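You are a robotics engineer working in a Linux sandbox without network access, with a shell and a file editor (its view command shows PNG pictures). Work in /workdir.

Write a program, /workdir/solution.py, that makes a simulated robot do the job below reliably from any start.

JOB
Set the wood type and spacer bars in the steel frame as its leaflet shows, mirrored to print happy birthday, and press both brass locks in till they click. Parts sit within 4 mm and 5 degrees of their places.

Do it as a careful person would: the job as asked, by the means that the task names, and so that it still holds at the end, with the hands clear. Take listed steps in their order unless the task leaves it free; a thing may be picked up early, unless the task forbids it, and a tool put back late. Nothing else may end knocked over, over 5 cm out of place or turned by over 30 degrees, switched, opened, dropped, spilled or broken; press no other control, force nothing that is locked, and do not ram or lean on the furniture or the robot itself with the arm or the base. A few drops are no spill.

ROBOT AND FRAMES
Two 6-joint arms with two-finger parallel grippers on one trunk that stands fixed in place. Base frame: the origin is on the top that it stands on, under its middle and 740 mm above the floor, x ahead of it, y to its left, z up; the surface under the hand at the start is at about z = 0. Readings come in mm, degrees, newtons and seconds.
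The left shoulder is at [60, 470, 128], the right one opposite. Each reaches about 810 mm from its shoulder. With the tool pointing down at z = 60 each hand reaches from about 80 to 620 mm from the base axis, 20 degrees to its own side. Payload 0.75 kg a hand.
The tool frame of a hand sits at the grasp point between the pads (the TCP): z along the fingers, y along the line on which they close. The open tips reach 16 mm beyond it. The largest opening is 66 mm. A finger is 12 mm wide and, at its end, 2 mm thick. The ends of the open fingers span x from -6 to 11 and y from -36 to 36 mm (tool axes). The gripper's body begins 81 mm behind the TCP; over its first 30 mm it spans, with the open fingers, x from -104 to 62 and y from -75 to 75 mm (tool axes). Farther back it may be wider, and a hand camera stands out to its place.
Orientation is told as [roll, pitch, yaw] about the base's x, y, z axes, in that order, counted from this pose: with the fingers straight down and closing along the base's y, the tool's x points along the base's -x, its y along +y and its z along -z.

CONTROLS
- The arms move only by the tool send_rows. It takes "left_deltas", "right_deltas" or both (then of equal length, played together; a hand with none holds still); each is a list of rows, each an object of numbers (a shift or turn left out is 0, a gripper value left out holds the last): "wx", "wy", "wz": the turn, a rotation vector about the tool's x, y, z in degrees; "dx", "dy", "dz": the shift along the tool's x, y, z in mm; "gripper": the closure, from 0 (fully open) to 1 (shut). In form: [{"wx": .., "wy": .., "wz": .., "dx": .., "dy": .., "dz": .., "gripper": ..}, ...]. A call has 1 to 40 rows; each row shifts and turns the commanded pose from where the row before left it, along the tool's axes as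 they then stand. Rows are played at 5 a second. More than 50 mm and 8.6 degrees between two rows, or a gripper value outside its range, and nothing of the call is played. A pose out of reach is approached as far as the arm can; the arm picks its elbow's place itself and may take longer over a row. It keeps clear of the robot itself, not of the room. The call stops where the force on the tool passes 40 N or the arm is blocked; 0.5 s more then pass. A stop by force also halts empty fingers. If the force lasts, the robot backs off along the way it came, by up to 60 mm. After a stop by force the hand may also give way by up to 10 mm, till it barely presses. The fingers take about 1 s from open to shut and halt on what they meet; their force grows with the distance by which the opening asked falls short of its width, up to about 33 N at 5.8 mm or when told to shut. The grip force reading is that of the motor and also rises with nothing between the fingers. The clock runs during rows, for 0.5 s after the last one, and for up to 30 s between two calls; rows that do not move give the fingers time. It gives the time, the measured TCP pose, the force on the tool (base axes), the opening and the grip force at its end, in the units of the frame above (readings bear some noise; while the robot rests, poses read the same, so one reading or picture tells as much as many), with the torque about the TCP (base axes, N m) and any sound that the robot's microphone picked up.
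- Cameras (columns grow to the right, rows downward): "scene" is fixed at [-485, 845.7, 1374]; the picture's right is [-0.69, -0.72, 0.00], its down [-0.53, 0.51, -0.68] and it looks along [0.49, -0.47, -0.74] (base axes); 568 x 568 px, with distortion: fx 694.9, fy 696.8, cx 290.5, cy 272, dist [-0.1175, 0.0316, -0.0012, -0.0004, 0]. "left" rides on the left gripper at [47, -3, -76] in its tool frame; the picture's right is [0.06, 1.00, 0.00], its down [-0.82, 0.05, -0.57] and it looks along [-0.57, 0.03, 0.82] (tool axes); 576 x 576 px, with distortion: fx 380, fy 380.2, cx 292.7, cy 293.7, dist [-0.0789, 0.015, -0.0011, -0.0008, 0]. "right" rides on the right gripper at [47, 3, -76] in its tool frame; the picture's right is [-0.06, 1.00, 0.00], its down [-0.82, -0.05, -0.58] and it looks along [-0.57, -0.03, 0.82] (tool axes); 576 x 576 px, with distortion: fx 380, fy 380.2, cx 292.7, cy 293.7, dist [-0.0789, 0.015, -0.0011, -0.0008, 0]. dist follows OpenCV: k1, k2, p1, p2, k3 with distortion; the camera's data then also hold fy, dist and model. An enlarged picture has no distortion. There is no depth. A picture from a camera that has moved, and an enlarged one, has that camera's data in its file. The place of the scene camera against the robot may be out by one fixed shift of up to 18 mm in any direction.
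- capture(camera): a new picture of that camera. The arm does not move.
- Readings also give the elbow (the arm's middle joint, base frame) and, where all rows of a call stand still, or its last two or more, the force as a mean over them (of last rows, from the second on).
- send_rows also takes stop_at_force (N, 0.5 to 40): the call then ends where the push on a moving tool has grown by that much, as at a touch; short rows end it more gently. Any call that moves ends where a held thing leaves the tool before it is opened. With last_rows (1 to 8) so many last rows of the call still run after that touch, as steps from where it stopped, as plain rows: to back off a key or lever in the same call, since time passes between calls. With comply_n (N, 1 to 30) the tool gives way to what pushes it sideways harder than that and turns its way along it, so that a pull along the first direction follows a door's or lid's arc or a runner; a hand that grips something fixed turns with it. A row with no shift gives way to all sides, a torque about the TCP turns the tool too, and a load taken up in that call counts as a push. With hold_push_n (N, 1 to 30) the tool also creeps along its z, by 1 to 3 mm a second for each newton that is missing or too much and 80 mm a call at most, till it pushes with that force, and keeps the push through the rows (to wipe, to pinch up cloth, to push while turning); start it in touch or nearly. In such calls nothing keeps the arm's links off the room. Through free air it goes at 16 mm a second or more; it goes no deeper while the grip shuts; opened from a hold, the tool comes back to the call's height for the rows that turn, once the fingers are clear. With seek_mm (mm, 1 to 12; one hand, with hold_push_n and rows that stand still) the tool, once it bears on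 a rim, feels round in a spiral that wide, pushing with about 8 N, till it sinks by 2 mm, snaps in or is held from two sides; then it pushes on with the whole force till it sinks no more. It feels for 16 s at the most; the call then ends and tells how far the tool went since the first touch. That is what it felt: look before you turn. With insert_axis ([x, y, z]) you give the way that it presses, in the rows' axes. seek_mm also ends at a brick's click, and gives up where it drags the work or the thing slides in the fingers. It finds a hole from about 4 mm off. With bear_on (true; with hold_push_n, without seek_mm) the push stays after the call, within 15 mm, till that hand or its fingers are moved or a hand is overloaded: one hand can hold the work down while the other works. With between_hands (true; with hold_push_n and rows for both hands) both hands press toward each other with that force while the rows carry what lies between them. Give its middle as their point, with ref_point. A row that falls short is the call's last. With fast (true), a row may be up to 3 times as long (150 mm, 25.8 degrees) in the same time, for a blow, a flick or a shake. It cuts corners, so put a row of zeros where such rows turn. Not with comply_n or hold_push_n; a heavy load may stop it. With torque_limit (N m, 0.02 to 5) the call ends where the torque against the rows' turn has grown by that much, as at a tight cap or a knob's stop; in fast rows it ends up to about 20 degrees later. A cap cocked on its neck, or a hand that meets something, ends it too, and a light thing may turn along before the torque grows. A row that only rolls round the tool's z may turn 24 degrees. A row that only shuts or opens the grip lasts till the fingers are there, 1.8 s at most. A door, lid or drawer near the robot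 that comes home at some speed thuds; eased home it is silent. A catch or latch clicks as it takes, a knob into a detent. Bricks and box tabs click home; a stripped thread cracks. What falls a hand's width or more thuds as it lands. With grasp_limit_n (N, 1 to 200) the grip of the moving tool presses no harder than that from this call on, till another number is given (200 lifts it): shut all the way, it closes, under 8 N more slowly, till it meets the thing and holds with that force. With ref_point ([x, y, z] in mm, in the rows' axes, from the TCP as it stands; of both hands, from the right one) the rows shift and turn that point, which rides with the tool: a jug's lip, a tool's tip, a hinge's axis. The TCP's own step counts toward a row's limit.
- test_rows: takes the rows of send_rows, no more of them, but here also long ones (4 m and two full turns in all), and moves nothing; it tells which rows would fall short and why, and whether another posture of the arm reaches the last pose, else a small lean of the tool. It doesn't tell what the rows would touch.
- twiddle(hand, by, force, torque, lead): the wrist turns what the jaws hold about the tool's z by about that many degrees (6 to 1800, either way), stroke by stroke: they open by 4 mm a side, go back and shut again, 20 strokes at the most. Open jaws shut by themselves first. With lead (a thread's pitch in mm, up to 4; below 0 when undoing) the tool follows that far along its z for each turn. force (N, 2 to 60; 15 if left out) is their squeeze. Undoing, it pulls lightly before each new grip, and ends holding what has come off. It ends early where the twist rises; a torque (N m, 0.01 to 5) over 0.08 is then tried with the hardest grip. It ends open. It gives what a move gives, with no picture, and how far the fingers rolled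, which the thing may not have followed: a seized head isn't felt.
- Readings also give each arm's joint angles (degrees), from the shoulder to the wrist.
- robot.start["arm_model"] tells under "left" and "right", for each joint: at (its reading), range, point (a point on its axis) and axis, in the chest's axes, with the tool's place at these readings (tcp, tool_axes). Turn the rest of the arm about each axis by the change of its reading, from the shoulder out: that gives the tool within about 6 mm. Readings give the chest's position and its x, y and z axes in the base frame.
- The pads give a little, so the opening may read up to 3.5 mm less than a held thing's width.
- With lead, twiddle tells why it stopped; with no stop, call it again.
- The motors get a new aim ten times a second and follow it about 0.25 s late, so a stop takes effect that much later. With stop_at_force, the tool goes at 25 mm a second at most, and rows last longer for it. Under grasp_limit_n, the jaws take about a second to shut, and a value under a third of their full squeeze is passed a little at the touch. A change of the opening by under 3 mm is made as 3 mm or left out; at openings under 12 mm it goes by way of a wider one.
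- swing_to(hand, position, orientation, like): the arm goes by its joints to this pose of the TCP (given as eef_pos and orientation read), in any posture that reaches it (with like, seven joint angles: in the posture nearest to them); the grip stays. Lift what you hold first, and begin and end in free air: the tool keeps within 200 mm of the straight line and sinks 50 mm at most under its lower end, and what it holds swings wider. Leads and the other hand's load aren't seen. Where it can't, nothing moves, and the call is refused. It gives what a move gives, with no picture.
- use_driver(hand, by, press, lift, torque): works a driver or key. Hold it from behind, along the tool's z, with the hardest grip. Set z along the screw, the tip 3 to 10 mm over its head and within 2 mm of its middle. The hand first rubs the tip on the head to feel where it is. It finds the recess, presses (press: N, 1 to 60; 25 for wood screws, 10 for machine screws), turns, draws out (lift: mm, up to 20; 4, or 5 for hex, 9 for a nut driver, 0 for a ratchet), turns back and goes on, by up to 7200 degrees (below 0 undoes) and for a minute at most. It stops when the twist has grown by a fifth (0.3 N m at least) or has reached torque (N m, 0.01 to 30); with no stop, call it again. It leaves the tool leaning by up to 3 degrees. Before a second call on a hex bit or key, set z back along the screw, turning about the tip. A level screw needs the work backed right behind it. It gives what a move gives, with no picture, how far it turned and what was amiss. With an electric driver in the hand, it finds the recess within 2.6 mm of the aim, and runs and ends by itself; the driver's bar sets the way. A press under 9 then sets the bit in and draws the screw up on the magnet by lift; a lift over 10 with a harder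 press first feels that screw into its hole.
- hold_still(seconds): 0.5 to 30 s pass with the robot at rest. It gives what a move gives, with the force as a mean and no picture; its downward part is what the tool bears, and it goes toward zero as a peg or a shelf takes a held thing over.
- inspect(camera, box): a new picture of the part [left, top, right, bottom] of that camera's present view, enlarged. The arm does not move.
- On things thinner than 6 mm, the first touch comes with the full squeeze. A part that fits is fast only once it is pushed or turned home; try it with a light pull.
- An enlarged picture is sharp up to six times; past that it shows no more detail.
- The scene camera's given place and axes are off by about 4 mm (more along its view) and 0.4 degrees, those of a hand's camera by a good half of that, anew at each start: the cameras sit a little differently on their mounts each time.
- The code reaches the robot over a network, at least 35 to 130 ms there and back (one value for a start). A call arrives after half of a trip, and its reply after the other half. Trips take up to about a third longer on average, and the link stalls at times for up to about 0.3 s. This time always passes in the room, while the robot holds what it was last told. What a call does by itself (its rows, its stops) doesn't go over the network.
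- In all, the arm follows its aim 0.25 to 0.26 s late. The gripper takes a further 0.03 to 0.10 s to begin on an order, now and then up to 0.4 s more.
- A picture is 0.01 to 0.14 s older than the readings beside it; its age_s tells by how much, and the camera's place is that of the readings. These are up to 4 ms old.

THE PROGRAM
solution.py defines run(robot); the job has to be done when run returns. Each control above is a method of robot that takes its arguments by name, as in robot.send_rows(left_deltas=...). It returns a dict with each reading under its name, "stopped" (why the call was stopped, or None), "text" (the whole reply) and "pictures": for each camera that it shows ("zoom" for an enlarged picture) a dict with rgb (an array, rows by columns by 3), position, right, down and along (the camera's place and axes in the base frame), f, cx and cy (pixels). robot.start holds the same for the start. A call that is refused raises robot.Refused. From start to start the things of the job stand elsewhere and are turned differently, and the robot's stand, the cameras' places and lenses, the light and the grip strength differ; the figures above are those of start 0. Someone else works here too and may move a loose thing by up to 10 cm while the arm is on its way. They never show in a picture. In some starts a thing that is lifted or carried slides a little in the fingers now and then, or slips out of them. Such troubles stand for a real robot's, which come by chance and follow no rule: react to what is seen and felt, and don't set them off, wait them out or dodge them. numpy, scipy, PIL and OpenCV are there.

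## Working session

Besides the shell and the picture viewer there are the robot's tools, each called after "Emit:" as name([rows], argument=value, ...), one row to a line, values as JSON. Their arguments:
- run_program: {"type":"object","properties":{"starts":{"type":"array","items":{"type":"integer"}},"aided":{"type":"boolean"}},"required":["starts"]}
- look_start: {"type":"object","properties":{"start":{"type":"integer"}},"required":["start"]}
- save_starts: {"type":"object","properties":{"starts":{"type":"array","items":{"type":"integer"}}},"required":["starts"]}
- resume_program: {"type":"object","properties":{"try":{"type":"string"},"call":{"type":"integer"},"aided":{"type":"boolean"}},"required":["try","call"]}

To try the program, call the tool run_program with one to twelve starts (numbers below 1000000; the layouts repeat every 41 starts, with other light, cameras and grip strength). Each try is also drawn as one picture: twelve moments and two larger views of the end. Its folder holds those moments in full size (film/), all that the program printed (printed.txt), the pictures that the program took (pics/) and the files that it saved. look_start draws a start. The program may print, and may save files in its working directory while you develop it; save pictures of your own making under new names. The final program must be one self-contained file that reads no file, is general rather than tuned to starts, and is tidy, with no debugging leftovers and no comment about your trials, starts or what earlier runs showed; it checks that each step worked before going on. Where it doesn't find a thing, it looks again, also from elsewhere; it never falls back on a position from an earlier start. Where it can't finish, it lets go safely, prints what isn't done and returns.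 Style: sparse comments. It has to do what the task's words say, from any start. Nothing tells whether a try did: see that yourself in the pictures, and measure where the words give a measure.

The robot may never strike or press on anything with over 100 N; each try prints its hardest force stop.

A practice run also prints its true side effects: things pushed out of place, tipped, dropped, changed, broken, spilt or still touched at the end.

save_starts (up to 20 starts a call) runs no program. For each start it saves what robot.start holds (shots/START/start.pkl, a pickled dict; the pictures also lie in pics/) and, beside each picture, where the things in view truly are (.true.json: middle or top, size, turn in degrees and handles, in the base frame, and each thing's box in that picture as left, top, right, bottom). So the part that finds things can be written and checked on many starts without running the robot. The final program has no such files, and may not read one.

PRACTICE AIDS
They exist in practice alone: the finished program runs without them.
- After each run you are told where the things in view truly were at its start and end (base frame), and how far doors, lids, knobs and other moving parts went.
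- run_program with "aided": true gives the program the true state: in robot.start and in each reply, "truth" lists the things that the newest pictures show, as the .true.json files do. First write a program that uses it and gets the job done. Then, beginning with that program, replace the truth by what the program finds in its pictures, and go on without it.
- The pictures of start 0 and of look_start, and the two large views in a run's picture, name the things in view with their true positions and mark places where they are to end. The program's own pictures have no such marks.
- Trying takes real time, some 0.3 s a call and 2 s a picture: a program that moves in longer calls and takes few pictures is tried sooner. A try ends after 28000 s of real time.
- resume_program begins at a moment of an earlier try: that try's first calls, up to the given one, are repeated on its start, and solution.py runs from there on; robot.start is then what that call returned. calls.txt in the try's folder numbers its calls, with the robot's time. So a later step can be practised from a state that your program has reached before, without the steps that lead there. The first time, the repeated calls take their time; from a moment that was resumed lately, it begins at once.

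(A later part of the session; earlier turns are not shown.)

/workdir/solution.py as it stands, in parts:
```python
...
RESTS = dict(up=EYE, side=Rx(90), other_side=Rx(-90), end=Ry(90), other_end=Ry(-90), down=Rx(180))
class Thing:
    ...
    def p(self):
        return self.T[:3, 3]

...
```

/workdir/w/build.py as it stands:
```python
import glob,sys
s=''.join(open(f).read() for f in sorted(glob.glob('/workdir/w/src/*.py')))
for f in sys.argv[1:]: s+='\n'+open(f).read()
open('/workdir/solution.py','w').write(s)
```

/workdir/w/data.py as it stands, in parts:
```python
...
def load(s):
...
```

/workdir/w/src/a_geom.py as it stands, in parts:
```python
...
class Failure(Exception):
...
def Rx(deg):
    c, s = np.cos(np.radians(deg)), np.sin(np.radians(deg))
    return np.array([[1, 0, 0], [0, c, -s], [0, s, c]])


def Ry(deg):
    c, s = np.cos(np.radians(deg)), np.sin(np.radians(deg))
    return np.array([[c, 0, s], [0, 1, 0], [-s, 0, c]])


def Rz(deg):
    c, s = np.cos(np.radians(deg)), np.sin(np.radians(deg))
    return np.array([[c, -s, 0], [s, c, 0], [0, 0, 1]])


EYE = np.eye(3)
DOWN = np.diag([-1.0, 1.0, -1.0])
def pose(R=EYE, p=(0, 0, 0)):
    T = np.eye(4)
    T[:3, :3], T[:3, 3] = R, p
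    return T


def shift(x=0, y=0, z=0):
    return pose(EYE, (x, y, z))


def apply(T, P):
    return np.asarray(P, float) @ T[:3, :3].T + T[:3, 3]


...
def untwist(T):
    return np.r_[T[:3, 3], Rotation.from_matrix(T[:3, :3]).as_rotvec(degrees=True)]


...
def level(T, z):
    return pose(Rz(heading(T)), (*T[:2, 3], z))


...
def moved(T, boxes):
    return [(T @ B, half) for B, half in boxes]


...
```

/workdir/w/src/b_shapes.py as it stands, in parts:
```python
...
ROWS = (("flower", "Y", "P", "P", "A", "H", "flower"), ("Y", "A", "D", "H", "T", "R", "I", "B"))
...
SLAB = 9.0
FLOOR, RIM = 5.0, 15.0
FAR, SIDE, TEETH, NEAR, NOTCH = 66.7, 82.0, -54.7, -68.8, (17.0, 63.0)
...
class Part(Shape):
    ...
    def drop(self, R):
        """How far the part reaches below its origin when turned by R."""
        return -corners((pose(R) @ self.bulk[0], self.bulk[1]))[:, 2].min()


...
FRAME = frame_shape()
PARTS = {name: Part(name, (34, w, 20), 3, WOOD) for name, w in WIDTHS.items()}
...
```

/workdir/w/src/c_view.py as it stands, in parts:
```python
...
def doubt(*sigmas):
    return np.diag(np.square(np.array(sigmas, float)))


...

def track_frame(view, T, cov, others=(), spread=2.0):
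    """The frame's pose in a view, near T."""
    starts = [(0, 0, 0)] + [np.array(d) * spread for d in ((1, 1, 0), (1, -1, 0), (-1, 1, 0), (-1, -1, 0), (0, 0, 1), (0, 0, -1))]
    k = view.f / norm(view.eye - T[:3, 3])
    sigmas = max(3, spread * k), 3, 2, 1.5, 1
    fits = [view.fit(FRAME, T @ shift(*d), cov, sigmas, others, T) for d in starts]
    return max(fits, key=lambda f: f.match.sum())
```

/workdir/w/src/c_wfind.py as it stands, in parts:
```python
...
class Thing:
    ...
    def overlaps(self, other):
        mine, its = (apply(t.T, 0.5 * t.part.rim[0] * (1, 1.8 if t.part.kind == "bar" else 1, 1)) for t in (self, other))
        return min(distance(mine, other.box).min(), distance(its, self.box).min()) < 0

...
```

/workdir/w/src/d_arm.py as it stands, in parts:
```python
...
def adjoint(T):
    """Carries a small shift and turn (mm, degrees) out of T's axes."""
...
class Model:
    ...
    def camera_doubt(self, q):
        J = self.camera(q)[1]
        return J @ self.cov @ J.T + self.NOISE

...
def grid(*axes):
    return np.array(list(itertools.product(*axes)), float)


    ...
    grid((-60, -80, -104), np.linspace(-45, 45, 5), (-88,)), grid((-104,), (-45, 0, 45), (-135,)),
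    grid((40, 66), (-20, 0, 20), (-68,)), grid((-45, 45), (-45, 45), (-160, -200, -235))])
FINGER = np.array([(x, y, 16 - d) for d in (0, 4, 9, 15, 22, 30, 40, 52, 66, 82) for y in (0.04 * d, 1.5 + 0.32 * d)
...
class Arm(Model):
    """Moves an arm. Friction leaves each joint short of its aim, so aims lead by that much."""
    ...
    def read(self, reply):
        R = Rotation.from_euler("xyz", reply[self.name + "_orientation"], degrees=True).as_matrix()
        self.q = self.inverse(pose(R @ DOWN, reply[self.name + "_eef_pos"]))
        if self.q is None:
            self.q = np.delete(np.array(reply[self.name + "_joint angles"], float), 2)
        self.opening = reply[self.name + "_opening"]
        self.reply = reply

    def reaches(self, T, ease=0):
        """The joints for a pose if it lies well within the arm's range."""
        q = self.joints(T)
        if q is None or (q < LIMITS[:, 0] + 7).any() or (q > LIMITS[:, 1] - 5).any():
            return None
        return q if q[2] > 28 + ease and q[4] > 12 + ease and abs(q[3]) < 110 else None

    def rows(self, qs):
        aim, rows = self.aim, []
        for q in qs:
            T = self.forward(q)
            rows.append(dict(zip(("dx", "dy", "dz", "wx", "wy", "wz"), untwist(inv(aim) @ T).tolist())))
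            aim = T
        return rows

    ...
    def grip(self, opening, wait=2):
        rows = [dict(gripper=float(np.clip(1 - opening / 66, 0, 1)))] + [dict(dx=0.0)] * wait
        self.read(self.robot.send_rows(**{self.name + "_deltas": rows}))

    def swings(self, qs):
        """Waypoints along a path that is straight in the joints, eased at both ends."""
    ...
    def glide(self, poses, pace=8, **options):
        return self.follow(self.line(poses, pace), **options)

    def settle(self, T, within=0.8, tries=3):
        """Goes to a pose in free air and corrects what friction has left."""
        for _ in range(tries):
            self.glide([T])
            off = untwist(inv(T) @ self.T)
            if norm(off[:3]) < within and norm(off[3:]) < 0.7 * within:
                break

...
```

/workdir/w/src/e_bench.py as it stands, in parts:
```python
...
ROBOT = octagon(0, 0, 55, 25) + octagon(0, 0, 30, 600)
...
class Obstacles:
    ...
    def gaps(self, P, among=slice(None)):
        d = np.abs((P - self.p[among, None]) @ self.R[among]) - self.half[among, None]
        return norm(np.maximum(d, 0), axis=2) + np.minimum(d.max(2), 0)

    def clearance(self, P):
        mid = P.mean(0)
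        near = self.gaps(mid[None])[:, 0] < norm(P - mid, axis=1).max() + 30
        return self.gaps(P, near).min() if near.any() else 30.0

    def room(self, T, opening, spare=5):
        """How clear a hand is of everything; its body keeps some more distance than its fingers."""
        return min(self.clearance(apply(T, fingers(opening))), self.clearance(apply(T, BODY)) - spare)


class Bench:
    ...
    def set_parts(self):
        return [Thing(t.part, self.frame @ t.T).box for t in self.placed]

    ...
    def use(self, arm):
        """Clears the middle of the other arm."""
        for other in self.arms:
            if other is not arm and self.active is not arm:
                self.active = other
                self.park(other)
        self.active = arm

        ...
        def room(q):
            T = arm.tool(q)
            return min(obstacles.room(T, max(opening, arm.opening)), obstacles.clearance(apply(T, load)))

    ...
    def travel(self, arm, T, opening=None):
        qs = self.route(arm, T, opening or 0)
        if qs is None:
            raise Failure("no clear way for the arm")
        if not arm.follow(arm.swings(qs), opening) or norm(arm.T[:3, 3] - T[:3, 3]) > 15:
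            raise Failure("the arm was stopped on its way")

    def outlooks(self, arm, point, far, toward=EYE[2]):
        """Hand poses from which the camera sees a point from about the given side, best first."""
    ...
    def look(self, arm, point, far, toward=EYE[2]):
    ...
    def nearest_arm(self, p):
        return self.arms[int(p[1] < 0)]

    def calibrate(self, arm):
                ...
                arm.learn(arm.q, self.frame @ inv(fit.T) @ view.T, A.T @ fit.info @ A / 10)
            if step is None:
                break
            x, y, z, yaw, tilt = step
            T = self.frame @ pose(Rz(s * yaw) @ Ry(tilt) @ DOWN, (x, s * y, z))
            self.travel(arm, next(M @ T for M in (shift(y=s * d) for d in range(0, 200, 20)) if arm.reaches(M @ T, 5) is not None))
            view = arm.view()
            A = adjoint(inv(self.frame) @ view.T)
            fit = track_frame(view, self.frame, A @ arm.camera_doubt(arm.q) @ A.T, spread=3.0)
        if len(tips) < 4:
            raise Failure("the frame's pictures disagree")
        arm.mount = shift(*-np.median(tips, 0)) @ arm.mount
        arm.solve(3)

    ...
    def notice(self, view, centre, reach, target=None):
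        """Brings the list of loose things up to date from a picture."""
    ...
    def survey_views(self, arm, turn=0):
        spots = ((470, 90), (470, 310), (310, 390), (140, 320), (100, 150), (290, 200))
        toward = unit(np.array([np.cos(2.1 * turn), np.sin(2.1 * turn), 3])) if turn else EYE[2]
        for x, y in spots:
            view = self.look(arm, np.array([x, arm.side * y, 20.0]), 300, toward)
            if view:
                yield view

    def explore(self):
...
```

```bash
cd /workdir/w; python3 - <<'E'
s=open('src/d_arm.py').read()
s=s.replace("grid((40, 66), (-20, 0, 20), (-68,))","grid((40, 55), (-20, 0, 20), (-74,))")
open('src/d_arm.py','w').write(s)
s=open('src/c_view.py').read()
s=s[:s.index('def track_frame')]+'''def track(view, shape, T, cov, others=(), spread=2.0):
    """A shape's pose in a view, near T."""
    starts = spread * np.array([(0, 0, 0), (1, 1, 0), (1, -1, 0), (-1, 1, 0), (-1, -1, 0), (0, 0, 1), (0, 0, -1)])
    sigmas = max(3, spread * view.f / norm(view.eye - T[:3, 3])), 3, 2, 1.5, 1
    fits = [view.fit(shape, T @ shift(*d), cov, sigmas, others, T) for d in starts]
    return max(fits, key=lambda f: f.match.sum())
'''
open('src/c_view.py','w').write(s)
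s=open('src/e_bench.py').read()
s=s.replace("track_frame(view, self.frame,","track(view, FRAME, self.frame,")
open('src/e_bench.py','w').write(s)
E
cat > src/f_fetch.py <<'E'


def above(T, height):
    return shift(z=height) @ T


def pad_at(R, point):
    """The tool pose with axes R that has the middle of its pads' ends at a point."""
    return pose(R, point) @ shift(-3.8, 0, -11)


def leaning(side, tilt):
    """Tool axes that close along x and lean to the arm's own side, with the camera looking down."""
    return Rz(90 * side) @ Ry(tilt) @ DOWN


class Grasp:
    def __init__(self, arm, thing, T, G, opening, rest=None):
        self.arm, self.thing, self.G, self.opening, self.rest = arm, thing, G, opening, rest
        self.T = T @ G
        self.width = 2 * np.abs(G[:3, 1]) @ thing.part.half


class Fetcher(Bench):
    """Gets a part into a hand the way it has to be held, setting it down and turning it first where needed."""

    def opening_for(self, arm, T, width, obstacles, least):
        if arm.reaches(T) is None or arm.reaches(above(T, 60)) is None:
            return None
        for gap in (16, 11, 7):
            opening = min(width + gap, 66)
            if all(obstacles.room(above(T, z), opening) > least for z in (0, 14, 35)):
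                return opening
        return None

    def direct_grasps(self, thing, place, obstacles, least=0.8):
        part, options = thing.part, []
        for arm, flip, tilt in itertools.product(self.arms, (0, 180)[:1 + part.twofold], (25, 18, 32, 10)):
            if part.kind == "bar":
                pads = [(abs(y - 30) / 4, (0, arm.side * y, 4.5)) for y in (30, 42, 18)]
            else:
                pads = [(3 * k, (0, 0, part.half[2] - depth)) for k, depth in enumerate((5.5, 3.2))]
            for cost, pad in pads:
                G = pad_at(leaning(arm.side, tilt), pad)
                T = thing.T @ pose(Rz(flip))
                q = arm.reaches(T @ G)
                if q is not None:
                    cost += abs(tilt - 25) / 3 + abs(q[3]) / 25 + abs(q[5]) / 100 - arm.side * thing.p[1] / 40
                    options.append((cost, arm, T, G))
        for _, arm, T, G in sorted(options, key=lambda o: o[0]):
            if all(arm.reaches(place @ shift(y=-12 * arm.side, z=z) @ G, 8) is not None for z in (0, 60)):
                opening = self.opening_for(arm, T @ G, 2 * part.half[0], obstacles, least)
                if opening:
                    yield Grasp(arm, thing, T, G, opening)

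    def other_grasps(self, thing, obstacles, flips, least=0.8):
        """Grasps for moving a part, each with the part's axis that is to point up afterwards."""
        part, k = thing.part, np.abs(thing.T[2, :3]).argmax()
        up, options = EYE[k] * np.sign(thing.T[2, k]), []
        for axis, s in itertools.product(range(3), (-1, 1)):
            if axis == k or part.half[axis] > 26:
                continue
            y = s * EYE[axis]
            x = np.cross(y, -up)
            turns = [(new, tilt) for new, tilts in ((x, (-50, -55, -45)), (-x, (40, 35, 45))) for tilt in tilts if new[2] > up[2]]
            for new, tilt in turns if flips else [(up, t) for t in (0, 15, -15, 30, -30, -45)]:
                slides = (0, -25, 25, -50, 50) if part.kind == "bar" else (0,)
                for arm, lift, slide in itertools.product(self.arms, (0, 3, 6), slides):
                    height = np.abs(up) @ part.half
                    pad = up * (max(9.5 - height if flips else height - 6, 0) + lift) + x * slide
                    if pad @ up > height - (1 if flips else -1):
                        continue
                    G = pad_at(np.column_stack([x, y, -up]) @ Ry(tilt), pad)
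                    q = arm.reaches(thing.T @ G)
                    if q is not None:
                        cost = lift + abs(slide) / 5 + abs(q[3]) / 25 - arm.side * thing.p[1] / 40 + 2 * (axis > 0)
                        options.append((cost + (abs(tilt + 5) - 45 if flips else abs(tilt)) ** 2 / 100, arm, G, new))
        for _, arm, G, new in sorted(options, key=lambda o: o[0]):
            opening = self.opening_for(arm, thing.T @ G, 2 * np.abs(G[:3, 1]) @ part.bulk[1], obstacles, least)
            if opening:
                yield Grasp(arm, thing, thing.T, G, opening), new

    def resting_places(self, grasp, up, obstacles):
        """Free places and turns on the slab where a grasp can leave its part with the given axis up."""
        arm, part = grasp.arm, grasp.thing.part
        R = next(R for R in RESTS.values() if (R @ up)[2] > 0.9)
        x0, x1, y0, y1 = self.slab
        spots = grid(np.arange(x0 + 35, x1 - 60, 25), np.arange(y0 + 35, y1 - 30, 25), (SLAB + 45,))
        clutter = Obstacles([t.box for t in self.things if t is not grasp.thing] + moved(self.frame, FRAME.solids))
        free = clutter.gaps(spots - (0, 0, 32)).min(0)
        cost = norm(spots[:, :2] - (290, 170 * arm.side), axis=1) / 6 - np.minimum(free, 75)
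        used = []
        for spot in spots[np.argsort(cost)]:
            if len(used) < 10 and all(norm(spot - u) > 55 for u in used):
                used.append(spot)
                poses = [pose(Rz(a) @ R, (*spot[:2], SLAB + part.drop(R))) for a in range(0, 360, 15)]
                joints = [(arm.reaches(T @ grasp.G, 3), T) for T in poses]
                for _, T in sorted([(abs(q[3]) + abs(q[5]) / 5, T) for q, T in joints if q is not None], key=lambda c: c[0]):
                    if clutter.clearance(apply(T, part.rim[0])) > 15 and self.opening_for(arm, T @ grasp.G, grasp.width, obstacles, 0.8):
                        yield T

    def plan(self, thing, place):
        obstacles = self.obstacles(thing)
        for least in (0.8, -1.5, -5):
            if thing.upright:
                for grasp in self.direct_grasps(thing, place, obstacles, least):
                    if self.allowed(grasp):
                        return grasp
            for flips in (False,) if thing.upright else (True, False):
                for grasp, up in itertools.islice(filter(lambda g: self.allowed(g[0]), self.other_grasps(thing, obstacles, flips, least)), 5):
                    for T in itertools.islice(self.resting_places(grasp, up, obstacles), 40):
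                        later = Thing(thing.part, T)
                        follow = self.direct_grasps(later, place, obstacles) if later.upright else self.other_grasps(later, obstacles, True)
                        if next(follow, None):
                            grasp.rest = T
                            return grasp
        return None

    def allowed(self, grasp):
        """Asks the robot about grasps near its own body, which it keeps clear of."""
        arm = grasp.arm
        if Obstacles(ROBOT).room(grasp.T, grasp.opening) > 25:
            return True
        route = self.route(arm, above(grasp.T, 60), 66)
        if route is None:
            return False
        self.use(arm)
        qs = arm.swings(route)
        qs = qs[::len(qs) // 30 + 1] + [arm.joints(above(grasp.T, z)) for z in (60, 30, 0)]
        return "fall short" not in self.robot.test_rows(**{arm.name + "_deltas": arm.rows(qs)})["text"]

    def choose(self, name):
        """The thing to go for next: the part itself, or else whatever may turn out to be it."""
        part = PARTS[name]

        def rank(t):
            if t.part is part and (t.upright or part.kind != "block"):
                return 3 - t.tries + (t.score > 85) + t.close + min(t.score, 999) / 1000
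            if t.part.kind == part.kind == "block" and not t.upright:
                return 2.5 - t.tries - abs(t.part.half[1] - part.half[1]) / 100 + (t.score > 85)
            return -9 if t.close else 1.5 - t.tries - t.sure - t.score / 1000

        best = max(self.things, key=rank, default=None)
        return best if best and rank(best) > 0.5 else None

    def inspect(self, thing, grasp):
        """Looks closely at a thing, and returns what lies there now."""
        view = None
        if thing.upright and grasp and grasp.T[2, 2] < -0.7 and grasp.T[2, 0] > -0.1 and not thing.tries:
            self.use(grasp.arm)
            self.travel(grasp.arm, above(grasp.T, 60), 66)
            view = grasp.arm.view()
        else:
            arm = grasp.arm if grasp else self.nearest_arm(thing.p)
            far = 200 if thing.part.kind == "bar" else 160
            toward = EYE[2] + 0.35 * thing.tries * Rz(130 * thing.tries)[:, 0]
            if not thing.upright:
                face = thing.T[:3, 2]
                sides = [toward + 0.75 * s * face for s in (1, -1)]
                toward = min(sides, key=lambda d: next(self.outlooks(arm, thing.p, far, d), (99,))[0] - 4 * d @ face)
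            view = self.look(arm, thing.p, far, toward)
        if view is None:
            thing.tries += 1
            return None
        found = self.notice(view, thing.p, 140 if thing.part.kind == "bar" else 100, thing)
        seen = next((t for t in found if t.overlaps(thing)), None)
        if seen:
            seen.tries, seen.close = thing.tries, True
        elif thing in self.things:
            thing.tries += 1
        else:
            self.search_near(thing.p)
        return seen

    def search_near(self, p):
        view = self.look(self.nearest_arm(p), np.array([p[0], p[1], 20.0]), 290)
        if view:
            self.notice(view, p, 200)

    def pick(self, grasp):
        arm, thing = grasp.arm, grasp.thing
        self.use(arm)
        if norm(untwist(inv(arm.T) @ above(grasp.T, 60)) / (2, 2, 2, 1, 1, 1)) > 12:
            self.travel(arm, above(grasp.T, 60), grasp.opening)
        arm.glide([above(grasp.T, 25)], 12, opening=grasp.opening)
        arm.settle(above(grasp.T, 15), 1.0, 2)
        arm.glide([grasp.T], 6, touching=True)
        arm.grip(0, 6)
        if abs(arm.opening - grasp.width + 1) > 5:
            arm.grip(grasp.opening, 4)
            arm.glide([above(grasp.T, 60)], 12)
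            thing.tries, thing.close = thing.tries + 1, False
            return False
        self.things.remove(thing)
        arm.held = Thing(thing.part, grasp.G)
        arm.glide([above(grasp.T, 60)], 12)
        return True

    def set_down(self, arm, T):
        part, goal = arm.held.part, T @ arm.held.T
        self.travel(arm, above(goal, 40))
        arm.settle(above(goal, 10), 1.5, 2)
        arm.glide([above(goal, -3)], 4, touching=True)
        arm.grip(min(arm.opening + 14, 66), 4)
        arm.held = None
        arm.glide([above(goal, 55)], 12)
        self.things.append(Thing(part, T, 100))

    def fetch(self, name, place):
        searches = 0
        for _ in range(30):
            thing = self.choose(name)
            if thing is None:
                searches += 1
                if searches > 2:
                    break
                for arm in self.arms:
                    for view in self.survey_views(arm, searches):
                        self.notice(view, view.eye, 250)
                continue
            wanted = thing.part.name == name or thing.part.kind == PARTS[name].kind and not thing.upright
            seen = self.inspect(thing, self.plan(thing, place) if wanted else None)
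            if seen is None or not (seen.part.name == name or seen.part.kind == PARTS[name].kind and not seen.upright):
                continue
            grasp = self.plan(seen, place) if seen.lead > 6 or seen.tries > 1 else None
            if grasp is None:
                seen.tries += 1
            elif self.pick(grasp):
                if grasp.rest is None:
                    return grasp.arm
                self.set_down(grasp.arm, grasp.rest)
        raise Failure(f"no {name} could be found and taken")
E
cat > src/g_job.py <<'E'


SETBACK = 8.0


def slots():
    """The leaflet's steps: lists of parts with their poses in the frame, each row starting from the -y wall."""
    steps, x = [], FAR
    for names in (["bar"], ROWS[0][::-1], ["bar"], ROWS[1][::-1], ["bar"]):
        step, y = [], -81.0 - (len(names) > 1)
        for part in (PARTS[name] for name in names):
            step.append((part, shift(x - part.half[0], y + part.half[1], FLOOR + part.half[2])))
            y += 2 * part.half[1]
        steps.append(step)
        x -= 2 * part.half[0]
    lock = PARTS["lock"]
    return steps + [[(lock, shift((NEAR + TEETH) / 2, s * np.mean(NOTCH), FLOOR + lock.half[2])) for s in (-1, 1)]]


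class Job(Fetcher):
    def sight(self, arm):
        """A picture over the frame. Returns it with the frame's pose as this hand sees it, and updates the grip."""
        view = arm.view()
        others = self.set_parts()
        if arm.held:
            part = arm.held.part
            fit = track(view, part, view.tool @ inv(arm.held.T), doubt(0.7, 3, 3, 4, 1.5, 1.5))
            arm.held.T, arm.held.quality = inv(fit.T) @ view.tool, fit.quality
            others.append(Thing(part, fit.T).box)
        A = adjoint(inv(self.frame) @ view.T)
        fit = track(view, FRAME, self.frame, A @ arm.camera_doubt(arm.q) @ A.T + doubt(2, 2, 0.1, 0.01, 0.01, 0.7), others)
        if fit.quality < 0.45:
            raise Failure("the frame is not where it was")
        self.frame = level(fit.T, SLAB)
        return view, fit.T

    def measure(self, view, F, thing):
        """Fits a part that was set in the frame."""
        others = [Thing(t.part, F @ t.T).box for t in self.placed if t is not thing] + moved(F, FRAME.solids)
        fit = track(view, thing.part, F @ thing.T, doubt(2, 2, 1.5, 2, 2, 3), others)
        return inv(F) @ fit.T, fit.quality

    def put(self, arm, P, ways, free_height=26):
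        """Takes the held part along poses given as (x, y, z, roll) from P: the first in free air, the rest by touch."""
        part = arm.held.part

        def hand(F, x, y, z, roll):
            return F @ P @ pose(Rx(roll), (x, y, z)) @ arm.held.T

        x, y, z, roll = ways[0]
        self.use(arm)
        self.travel(arm, hand(self.frame, x, y, max(z, free_height) + 14, roll))
        view, F = self.sight(arm)
        arm.settle(hand(F, x, y, max(z, free_height), roll))
        arm.settle(hand(F, *ways[0]), 1.0, 2)
        for way in ways[1:]:
            arm.glide([hand(F, *way)], 3, touching=True)
            self.trace(inv(P) @ inv(F) @ arm.T @ inv(arm.held.T), way)
        T = inv(F) @ arm.T @ inv(arm.held.T)
        arm.grip(arm.opening + 6, 4)
        arm.held = None
        arm.glide([above(arm.T, 20), above(arm.T, 55)], 7)
        arm.grip(66, 3)
        thing = Thing(part, pose(EYE, (T[0, 3], T[1, 3], P[2, 3])))
        self.placed.append(thing)
        view, F = self.sight(arm)
        thing.T, thing.quality = self.measure(view, F, thing)
        self.trace(inv(P) @ thing.T, thing.quality)
        return thing

    def trace(self, T, note):
        pass

    def push(self, strokes, height):
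        """Pushes forward with shut fingertips. A stroke is (y, from x, to x, top) of a part's near face."""
        while strokes:
            y, x0, _, _ = strokes[0]

            def tip(F, arm, x, y, z, top):
                lean = (top - height) * np.tan(np.radians(25))
                return F @ pose(leaning(arm.side, 25), (x, y - arm.side * lean, FLOOR + z)) @ shift(-3.5, 0, -16)

            def able(arm, stroke):
                return all(arm.reaches(tip(self.frame, arm, stroke[2], stroke[0], z, stroke[3]), 5) is not None for z in (0, 60))

            arm = max(self.arms, key=lambda a: 2 * able(a, strokes[0]) + (a is self.active))
            self.use(arm)
            self.travel(arm, tip(self.frame, arm, x0 - 8, y, 55, 20), 66)
            _, F = self.sight(arm)
            arm.grip(0, 5)
            first = True
            while strokes and (first or able(arm, strokes[0])):
                y, x0, x1, top = strokes.pop(0)
                thick = 1.5 + 0.35 * (top - height)
                start = tip(F, arm, x0 - thick - 4.5, y, height, top)
                if first:
                    arm.settle(above(start, 14), 1.0, 2)
                arm.glide([start], 6)
                arm.glide([tip(F, arm, x1 - thick + 3, y, height, top)], 3, touching=True)
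                self.trace(inv(tip(F, arm, x1 - thick, y, height, top)) @ arm.T, "push")
                arm.glide([start], 8)
                first = False
            arm.glide([above(start, 50)], 12, opening=66)

    def set_block(self, part, P, first, last):
        arm = self.fetch(part.name, self.frame @ P)
        edge = -SIDE if first else self.placed[-1].p[1] + self.placed[-1].part.half[1]
        P = shift(P[0, 3] - SETBACK, edge + part.half[1], P[2, 3])
        if last:
            ways = [(0, 5, 14, 0), (0, -3, 14, 0), (0, -1.5, -2.5, 0)]
        else:
            ways = [(0, 6, 2, 0), (0, -3.5, 1.5, 0), (0, -2, -2, 0)]
        self.put(arm, P, ways)

    def set_bar(self, part, P, last):
        arm = self.fetch("bar", self.frame @ P)
        s = arm.side
        if last:
            self.put(arm, P, [(-4, 3 * s, 26, 8 * s), (1, 3 * s, 25, 8 * s), (0.5, 3 * s, 14, 8 * s), (0.5, -3 * s, 14, 8 * s)], 36)
        else:
            thing = self.put(arm, shift(-SETBACK) @ P, [(0, 4 * s, 10, 5 * s), (0, -4 * s, 9.5, 5 * s), (0, -2 * s, -2, 0)], 32)
            self.push([(0, thing.p[0] - 8.5, P[0, 3] - 8.5, 15)], 7)
            thing.T = P

    def set_lock(self, part, P):
        arm = self.fetch("lock", self.frame @ P)
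        s = arm.side
        self.put(arm, P, [(-2, 3 * s, 12, 0), (2, 0, 12, 0), (1, 0, 0, 0)], 22)

    def do(self, step, index):
        steps = slots()
        part, P = steps[step][index]
        if part.kind == "bar":
            self.set_bar(part, P, step == 4)
        elif part.kind == "lock":
            self.set_lock(part, P)
        else:
            last = index == len(steps[step]) - 1
            self.set_block(part, P, index == 0, last)
            if last:
                row = self.placed[-len(steps[step]):]
                self.push([(t.p[1], t.p[0] - 17, P[0, 3] - 17, 20) for t in row[::-1]], 14)
                for t in row:
                    t.T = shift(P[0, 3], t.p[1], P[2, 3])
E
cat > dev.py <<'E'
import pickle,copyreg,time,os,sys,traceback
np.set_printoptions(precision=1,suppress=True,linewidth=200)
def _part(n): return PARTS[n]
class Spy:
    def __init__(s,r): s.r=r;s.n=0;s.Refused=r.Refused;s.start=r.start;s.t=r.start.get('t',0)
    def __getattr__(s,k):
        f=getattr(s.r,k)
        def g(**kw):
            s.n+=1;out=f(**kw);s.t=out.get('t',s.t)
            if out.get('stopped'): print('  STOP',s.n,out['stopped'])
            for key in out:
                if 'sound' in key or 'hear' in key: print('  SOUND',s.n,key,out[key])
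            return out
        return g
def freeze(job):
    def th(t): return None if t is None else {**t.__dict__,'part':t.part.name}
    d={k:v for k,v in job.__dict__.items() if k not in('robot','arms','things','placed','active')}
    return dict(d=d,things=[th(t) for t in job.things],placed=[th(t) for t in job.placed],active=job.active and job.active.name,
      arms=[{**{k:v for k,v in a.__dict__.items() if k not in('robot','reply')},'held':th(a.held)} for a in job.arms])
def thaw(job,S):
    def th(d):
        if d is None: return None
        t=Thing(PARTS[d['part']],d['T']);t.__dict__.update({k:v for k,v in d.items() if k!='part'});return t
    job.__dict__.update(S['d']);job.things=[th(d) for d in S['things']];job.placed=[th(d) for d in S['placed']]
    for a,d in zip(job.arms,S['arms']): a.__dict__.update(d);a.held=th(d['held'])
    job.active=next((a for a in job.arms if a.name==S['active']),None)
VIEWS={};MOVES=[]
def desc(t): return f'{t.part.name}{"" if t.upright else "_"}@{t.p.round().astype(int).tolist()} {t.score:.0f}/{t.lead:.0f}'
def instrument(job,spy):
    def wrap(cls,name,post):
        f=getattr(cls,name)
        def g(self,*a,**k):
            out=f(self,*a,**k);post(self,out,*a,**k);return out
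        setattr(cls,name,g)
    def pv(arm,v): VIEWS[spy.n]=dict(T=v.T,tool=v.tool,op=arm.opening,arm=arm.name,state=freeze(job));v.n=spy.n
    wrap(Arm,'view',pv)
    f0=Arm.follow
    def fo(arm,qs,*a,**k):
        g0,a0=arm.goal,arm.q;out=f0(arm,qs,*a,**k);MOVES.append((spy.n,arm.name,g0,a0,np.array(qs),arm.q,k.get('touching',False),arm.held is not None));return out
    Arm.follow=fo
    wrap(Job,'inspect',lambda j,o,t,g:print(f'  [{spy.n}] inspect',desc(t),'->',o and desc(o)))
    wrap(Job,'pick',lambda j,o,g:print(f'  [{spy.n}] pick',g.arm.name,o,'open %.1f/%.1f'%(g.arm.opening,g.width),'tilt %.0f'%np.degrees(np.arcsin(g.T[2,0])),'q',g.arm.q.round(),'' if g.rest is None else f'rest {g.rest[:3,3]}'))
    wrap(Job,'sight',lambda j,o,a:print(f'  [{spy.n}] sight F',untwist(o[1]),a.held and f'G {untwist(inv(pose(leaning(a.side,25)))@pose(a.held.T[:3,:3]))[3:]} pad {apply(a.held.T,(3.8,0,11))} q{a.held.quality:.2f}'))
    Job.trace=lambda j,T,note:print('     ',untwist(T),note if not isinstance(note,float) else round(note,2))
def run(robot):
    spy=Spy(robot);job=Job(spy);instrument(job,spy);todo=[(i,k) for i,s in enumerate(slots()) for k in range(len(s))];done=0
    try:
        if RESUME:
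            S=pickle.load(open(RESUME,'rb'));thaw(job,S);done=S['done'];spy.n=S['n']
        else:
            job.explore();print('slab',np.array(job.slab),[desc(t) for t in job.things],'cpu %.0f'%time.process_time())
        for i in range(done,min(len(todo),UNTIL)+1):
            pickle.dump({**freeze(job),'done':i,'n':spy.n},open(f'state{i}.pkl','wb'))
            print('== step',i,'call',spy.n,'t',spy.t,'cpu %.0f'%time.process_time())
            if i<min(len(todo),UNTIL): job.do(*todo[i])
        if EXTRA: EXTRA(job,spy)
    except Exception: traceback.print_exc(file=sys.stdout)
    finally: pickle.dump(dict(views=VIEWS,moves=MOVES),open('dev.pkl','wb'))
E
echo "RESUME=None;UNTIL=9;EXTRA=None" > cfg.py; python3 build.py dev.py cfg.py; python3 -c "
import sys;sys.path.insert(0,'/workdir');import solution"
```

```text
(no output)
```

Emit:
run_program(starts=[0])

```text
start 0: the program ran to its end; ended at 328 s after 136 calls; force stops 0; side effects: none; picture: runs/012_start0/film.png
truly, at the start (base frame, mm): steel type frame middle [325.0, 0.0, 17.0], turned -90.0 degrees; flower block middle [470.0, -24.0, 21.0], turned 157.0 degrees; letter h block middle [214.0, -128.0, 21.0], turned -82.0 degrees; letter a block middle [279.0, 426.0, 12.0], turned -93.0 degrees; letter p block middle [479.0, -337.0, 21.0], turned 104.0 degrees; letter p block middle [295.0, -131.0, 21.0], turned 142.0 degrees; letter y block middle [196.0, -232.0, 21.0], turned 42.0 degrees; flower block middle [482.0, 107.0, 21.0], turned -151.0 degrees; letter b block middle [247.0, -213.0, 21.0], turned -87.0 degrees; letter i block middle [330.0, 380.0, 21.0], turned -34.0 degrees; letter r block middle [439.0, -222.0, 21.0], turned 151.0 degrees; letter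 t block middle [155.0, 201.0, 12.0], turned -92.0 degrees; letter h block middle [493.0, 41.0, 21.0], turned 61.0 degrees; letter d block middle [136.0, 304.0, 12.0], turned -80.0 degrees; letter a block middle [124.0, -134.0, 12.0], turned 67.0 degrees; letter y block middle [378.0, 390.0, 21.0], turned 46.0 degrees
truly, at the end (base frame, mm): steel type frame middle [325.0, 0.0, 17.0], turned -90.0 degrees; flower block middle [470.0, -24.0, 21.0], turned 157.0 degrees; letter h block middle [344.0, -19.0, 24.0], turned -6.0 degrees; letter a block middle [279.0, 426.0, 12.0], turned -93.0 degrees; letter p block middle [479.0, -337.0, 21.0], turned 104.0 degrees; letter p block middle [295.0, -131.0, 21.0], turned 142.0 degrees; letter y block middle [196.0, -232.0, 21.0], turned 42.0 degrees; flower block middle [349.0, -68.0, 31.0], turned 88.0 degrees; letter b block middle [247.0, -213.0, 21.0], turned -87.0 degrees; letter i block middle [330.0, 380.0, 21.0], turned -34.0 degrees; letter r block middle [439.0, -222.0, 21.0], turned 151.0 degrees; letter t block middle [155.0, 201.0, 12.0], turned -92.0 degrees; letter h block middle [493.0, 41.0, 21.0], turned 61.0 degrees; letter d block middle [136.0, 304.0, 12.0], turned -80.0 degrees; letter a block middle [124.0, -134.0, 12.0], turned 67.0 degrees; letter y block middle [378.0, 390.0, 21.0], turned 46.0 degrees
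56/263 -> bar@[362, 267, 16] 399/160
  [59] pick left True open 15.9/17.0 tilt 24 q [ 52.  17.  98. -24.  76. -58.] 
  [62] sight F [329.9  14.8   8.    0.1  -0.1   4.9] G [-0.  -0.8 -0.1] pad [ 0.2 29.4  4.4] q0.79
      [ 2.4 -1.2  9.2  5.6  0.3  0.1] (0, -4, 9.5, 5)
      [ 2.5 -0.8  0.9 -0.  -0.  -0. ] (0, -2, -2, 0)
  [72] sight F [329.4  14.6   8.8   0.1   0.2   4.9] None
      [ 2.4 -0.8  0.5  0.1  0.   0.1] 0.88
  [74] sight F [329.1  14.6  10.1  -0.    0.4   4.9] None
      [ 0.8  2.9 -0.5 -0.6 -0.3  0.5] push
== step 1 call 81 t 204.1 cpu 71
  [87] inspect flower@[478, 131, 20] 225/90 -> None
  [90] inspect flower@[455, 177, 20] 187/75 -> flower@[456, 179, 21] 185/74
  [97] pick left True open 32.9/34.0 tilt 25 q [ 49.  31.  76. -28.  73. -87.] 
  [100] sight F [327.4  15.1   9.3  -0.1   0.1   5. ] G [-0.  -1.7  0.1] pad [0.2 0.1 4.2] q0.70
      [ 3.5 -2.7 13.1 -0.9 -0.6  0.1] (0, -3.5, 1.5, 0)
      [ 3.7 -3.1 13.1 -1.2 -0.6  0.3] (0, -2, -2, 0)
  [111] sight F [328.   14.6   9.1  -0.    0.2   4.8] None
      [ 3.1 -0.1  0.6 -0.1 -0.5 -1.1] 0.31
== step 2 call 111 t 268.9 cpu 81
  [115] inspect H@[225, -120, 18] 195/71 -> H@[226, -118, 21] 160/64
  [122] pick right True open 32.9/34.0 tilt 25 q [ 72.  23.  87. -10.  92. -26.] 
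  [124] sight F [328.9  14.4   8.6  -0.   -0.    4.5] G [0.7 0.8 0.7] pad [ 0.5 -2.2  2.2] q0.77
      [ 1.6  9.9 12.6  1.8 -1.4  0.6] (0, -3.5, 1.5, 0)
      [ 2.7  9.4 12.4  2.2 -1.5  0.6] (0, -2, -2, 0)
  [135] sight F [328.5  14.6   8.7  -0.1  -0.2   4.7] None
      [ 4.3  7.2  0.   0.4  0.1 -0.1] 0.17
== step 3 call 135 t 322.1 cpu 86
Traceback (most recent call last):
  File "solution.py", line 1514, in run
    if i<min(len(todo),UNTIL): job.do(*todo[i])
                               ~~~~~~^^^^^^^^^^
  File "solution.py", line 1453, in do
    self.set_block(part, P, index == 0, last)
    ~~~~~~~~~~~~~~^^^^^^^^^^^^^^^^^^^^^^^^^^^
  File "solution.py", line 1420, in set_block
    arm = self.fetch(part.name, self.frame @ P)
  File "solution.py", line 1304, in fetch
    seen = self.inspect(thing, self.plan(thing, place) if wanted else None)
  File "solution.py", line 1492, in g
    out=f(self,*a,**k);post(self,out,*a,**k);return out
  File "solution.py", line 1233, in inspect
    self.travel(grasp.arm, above(grasp.T, 60), 66)
    ~~~~~~~~~~~^^^^^^^^^^^^^^^^^^^^^^^^^^^^^^^^^^^
  File "solution.py", line 956, in travel
    raise Failure("the arm was stopped on its way")
<run_path>.Failure: the arm was stopped on its way
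```

```bash
cd /workdir; ls w w/src; wc -l w/src/*.py w/dev.py
```

```text
w:
a.png
base.py
build.py
cal.pkl
cal1.pkl
cal1.py
cal2.py
cfg.py
collect1.py
data.py
dev.py
ev.pkl
fing.py
fing2.py
fing3.py
kin.py
lib.py
mont.py
plan.png
plan.py
src
stats.py
t
t_cal.py
t_col.py
t_col2.py
t_eval.py
t_eval2.py
t_find.py
t_geo.py
t_play.py
t_prof.py
t_rep.py
vis.py
x1.py

w/src:
a_geom.py
b_shapes.py
c_view.py
c_wfind.py
d_arm.py
e_bench.py
f_fetch.py
g_job.py
  119 w/src/a_geom.py
  133 w/src/b_shapes.py
  162 w/src/c_view.py
  194 w/src/c_wfind.py
  237 w/src/d_arm.py
  237 w/src/e_bench.py
  232 w/src/f_fetch.py
  144 w/src/g_job.py
   58 w/dev.py
 1516 total
```

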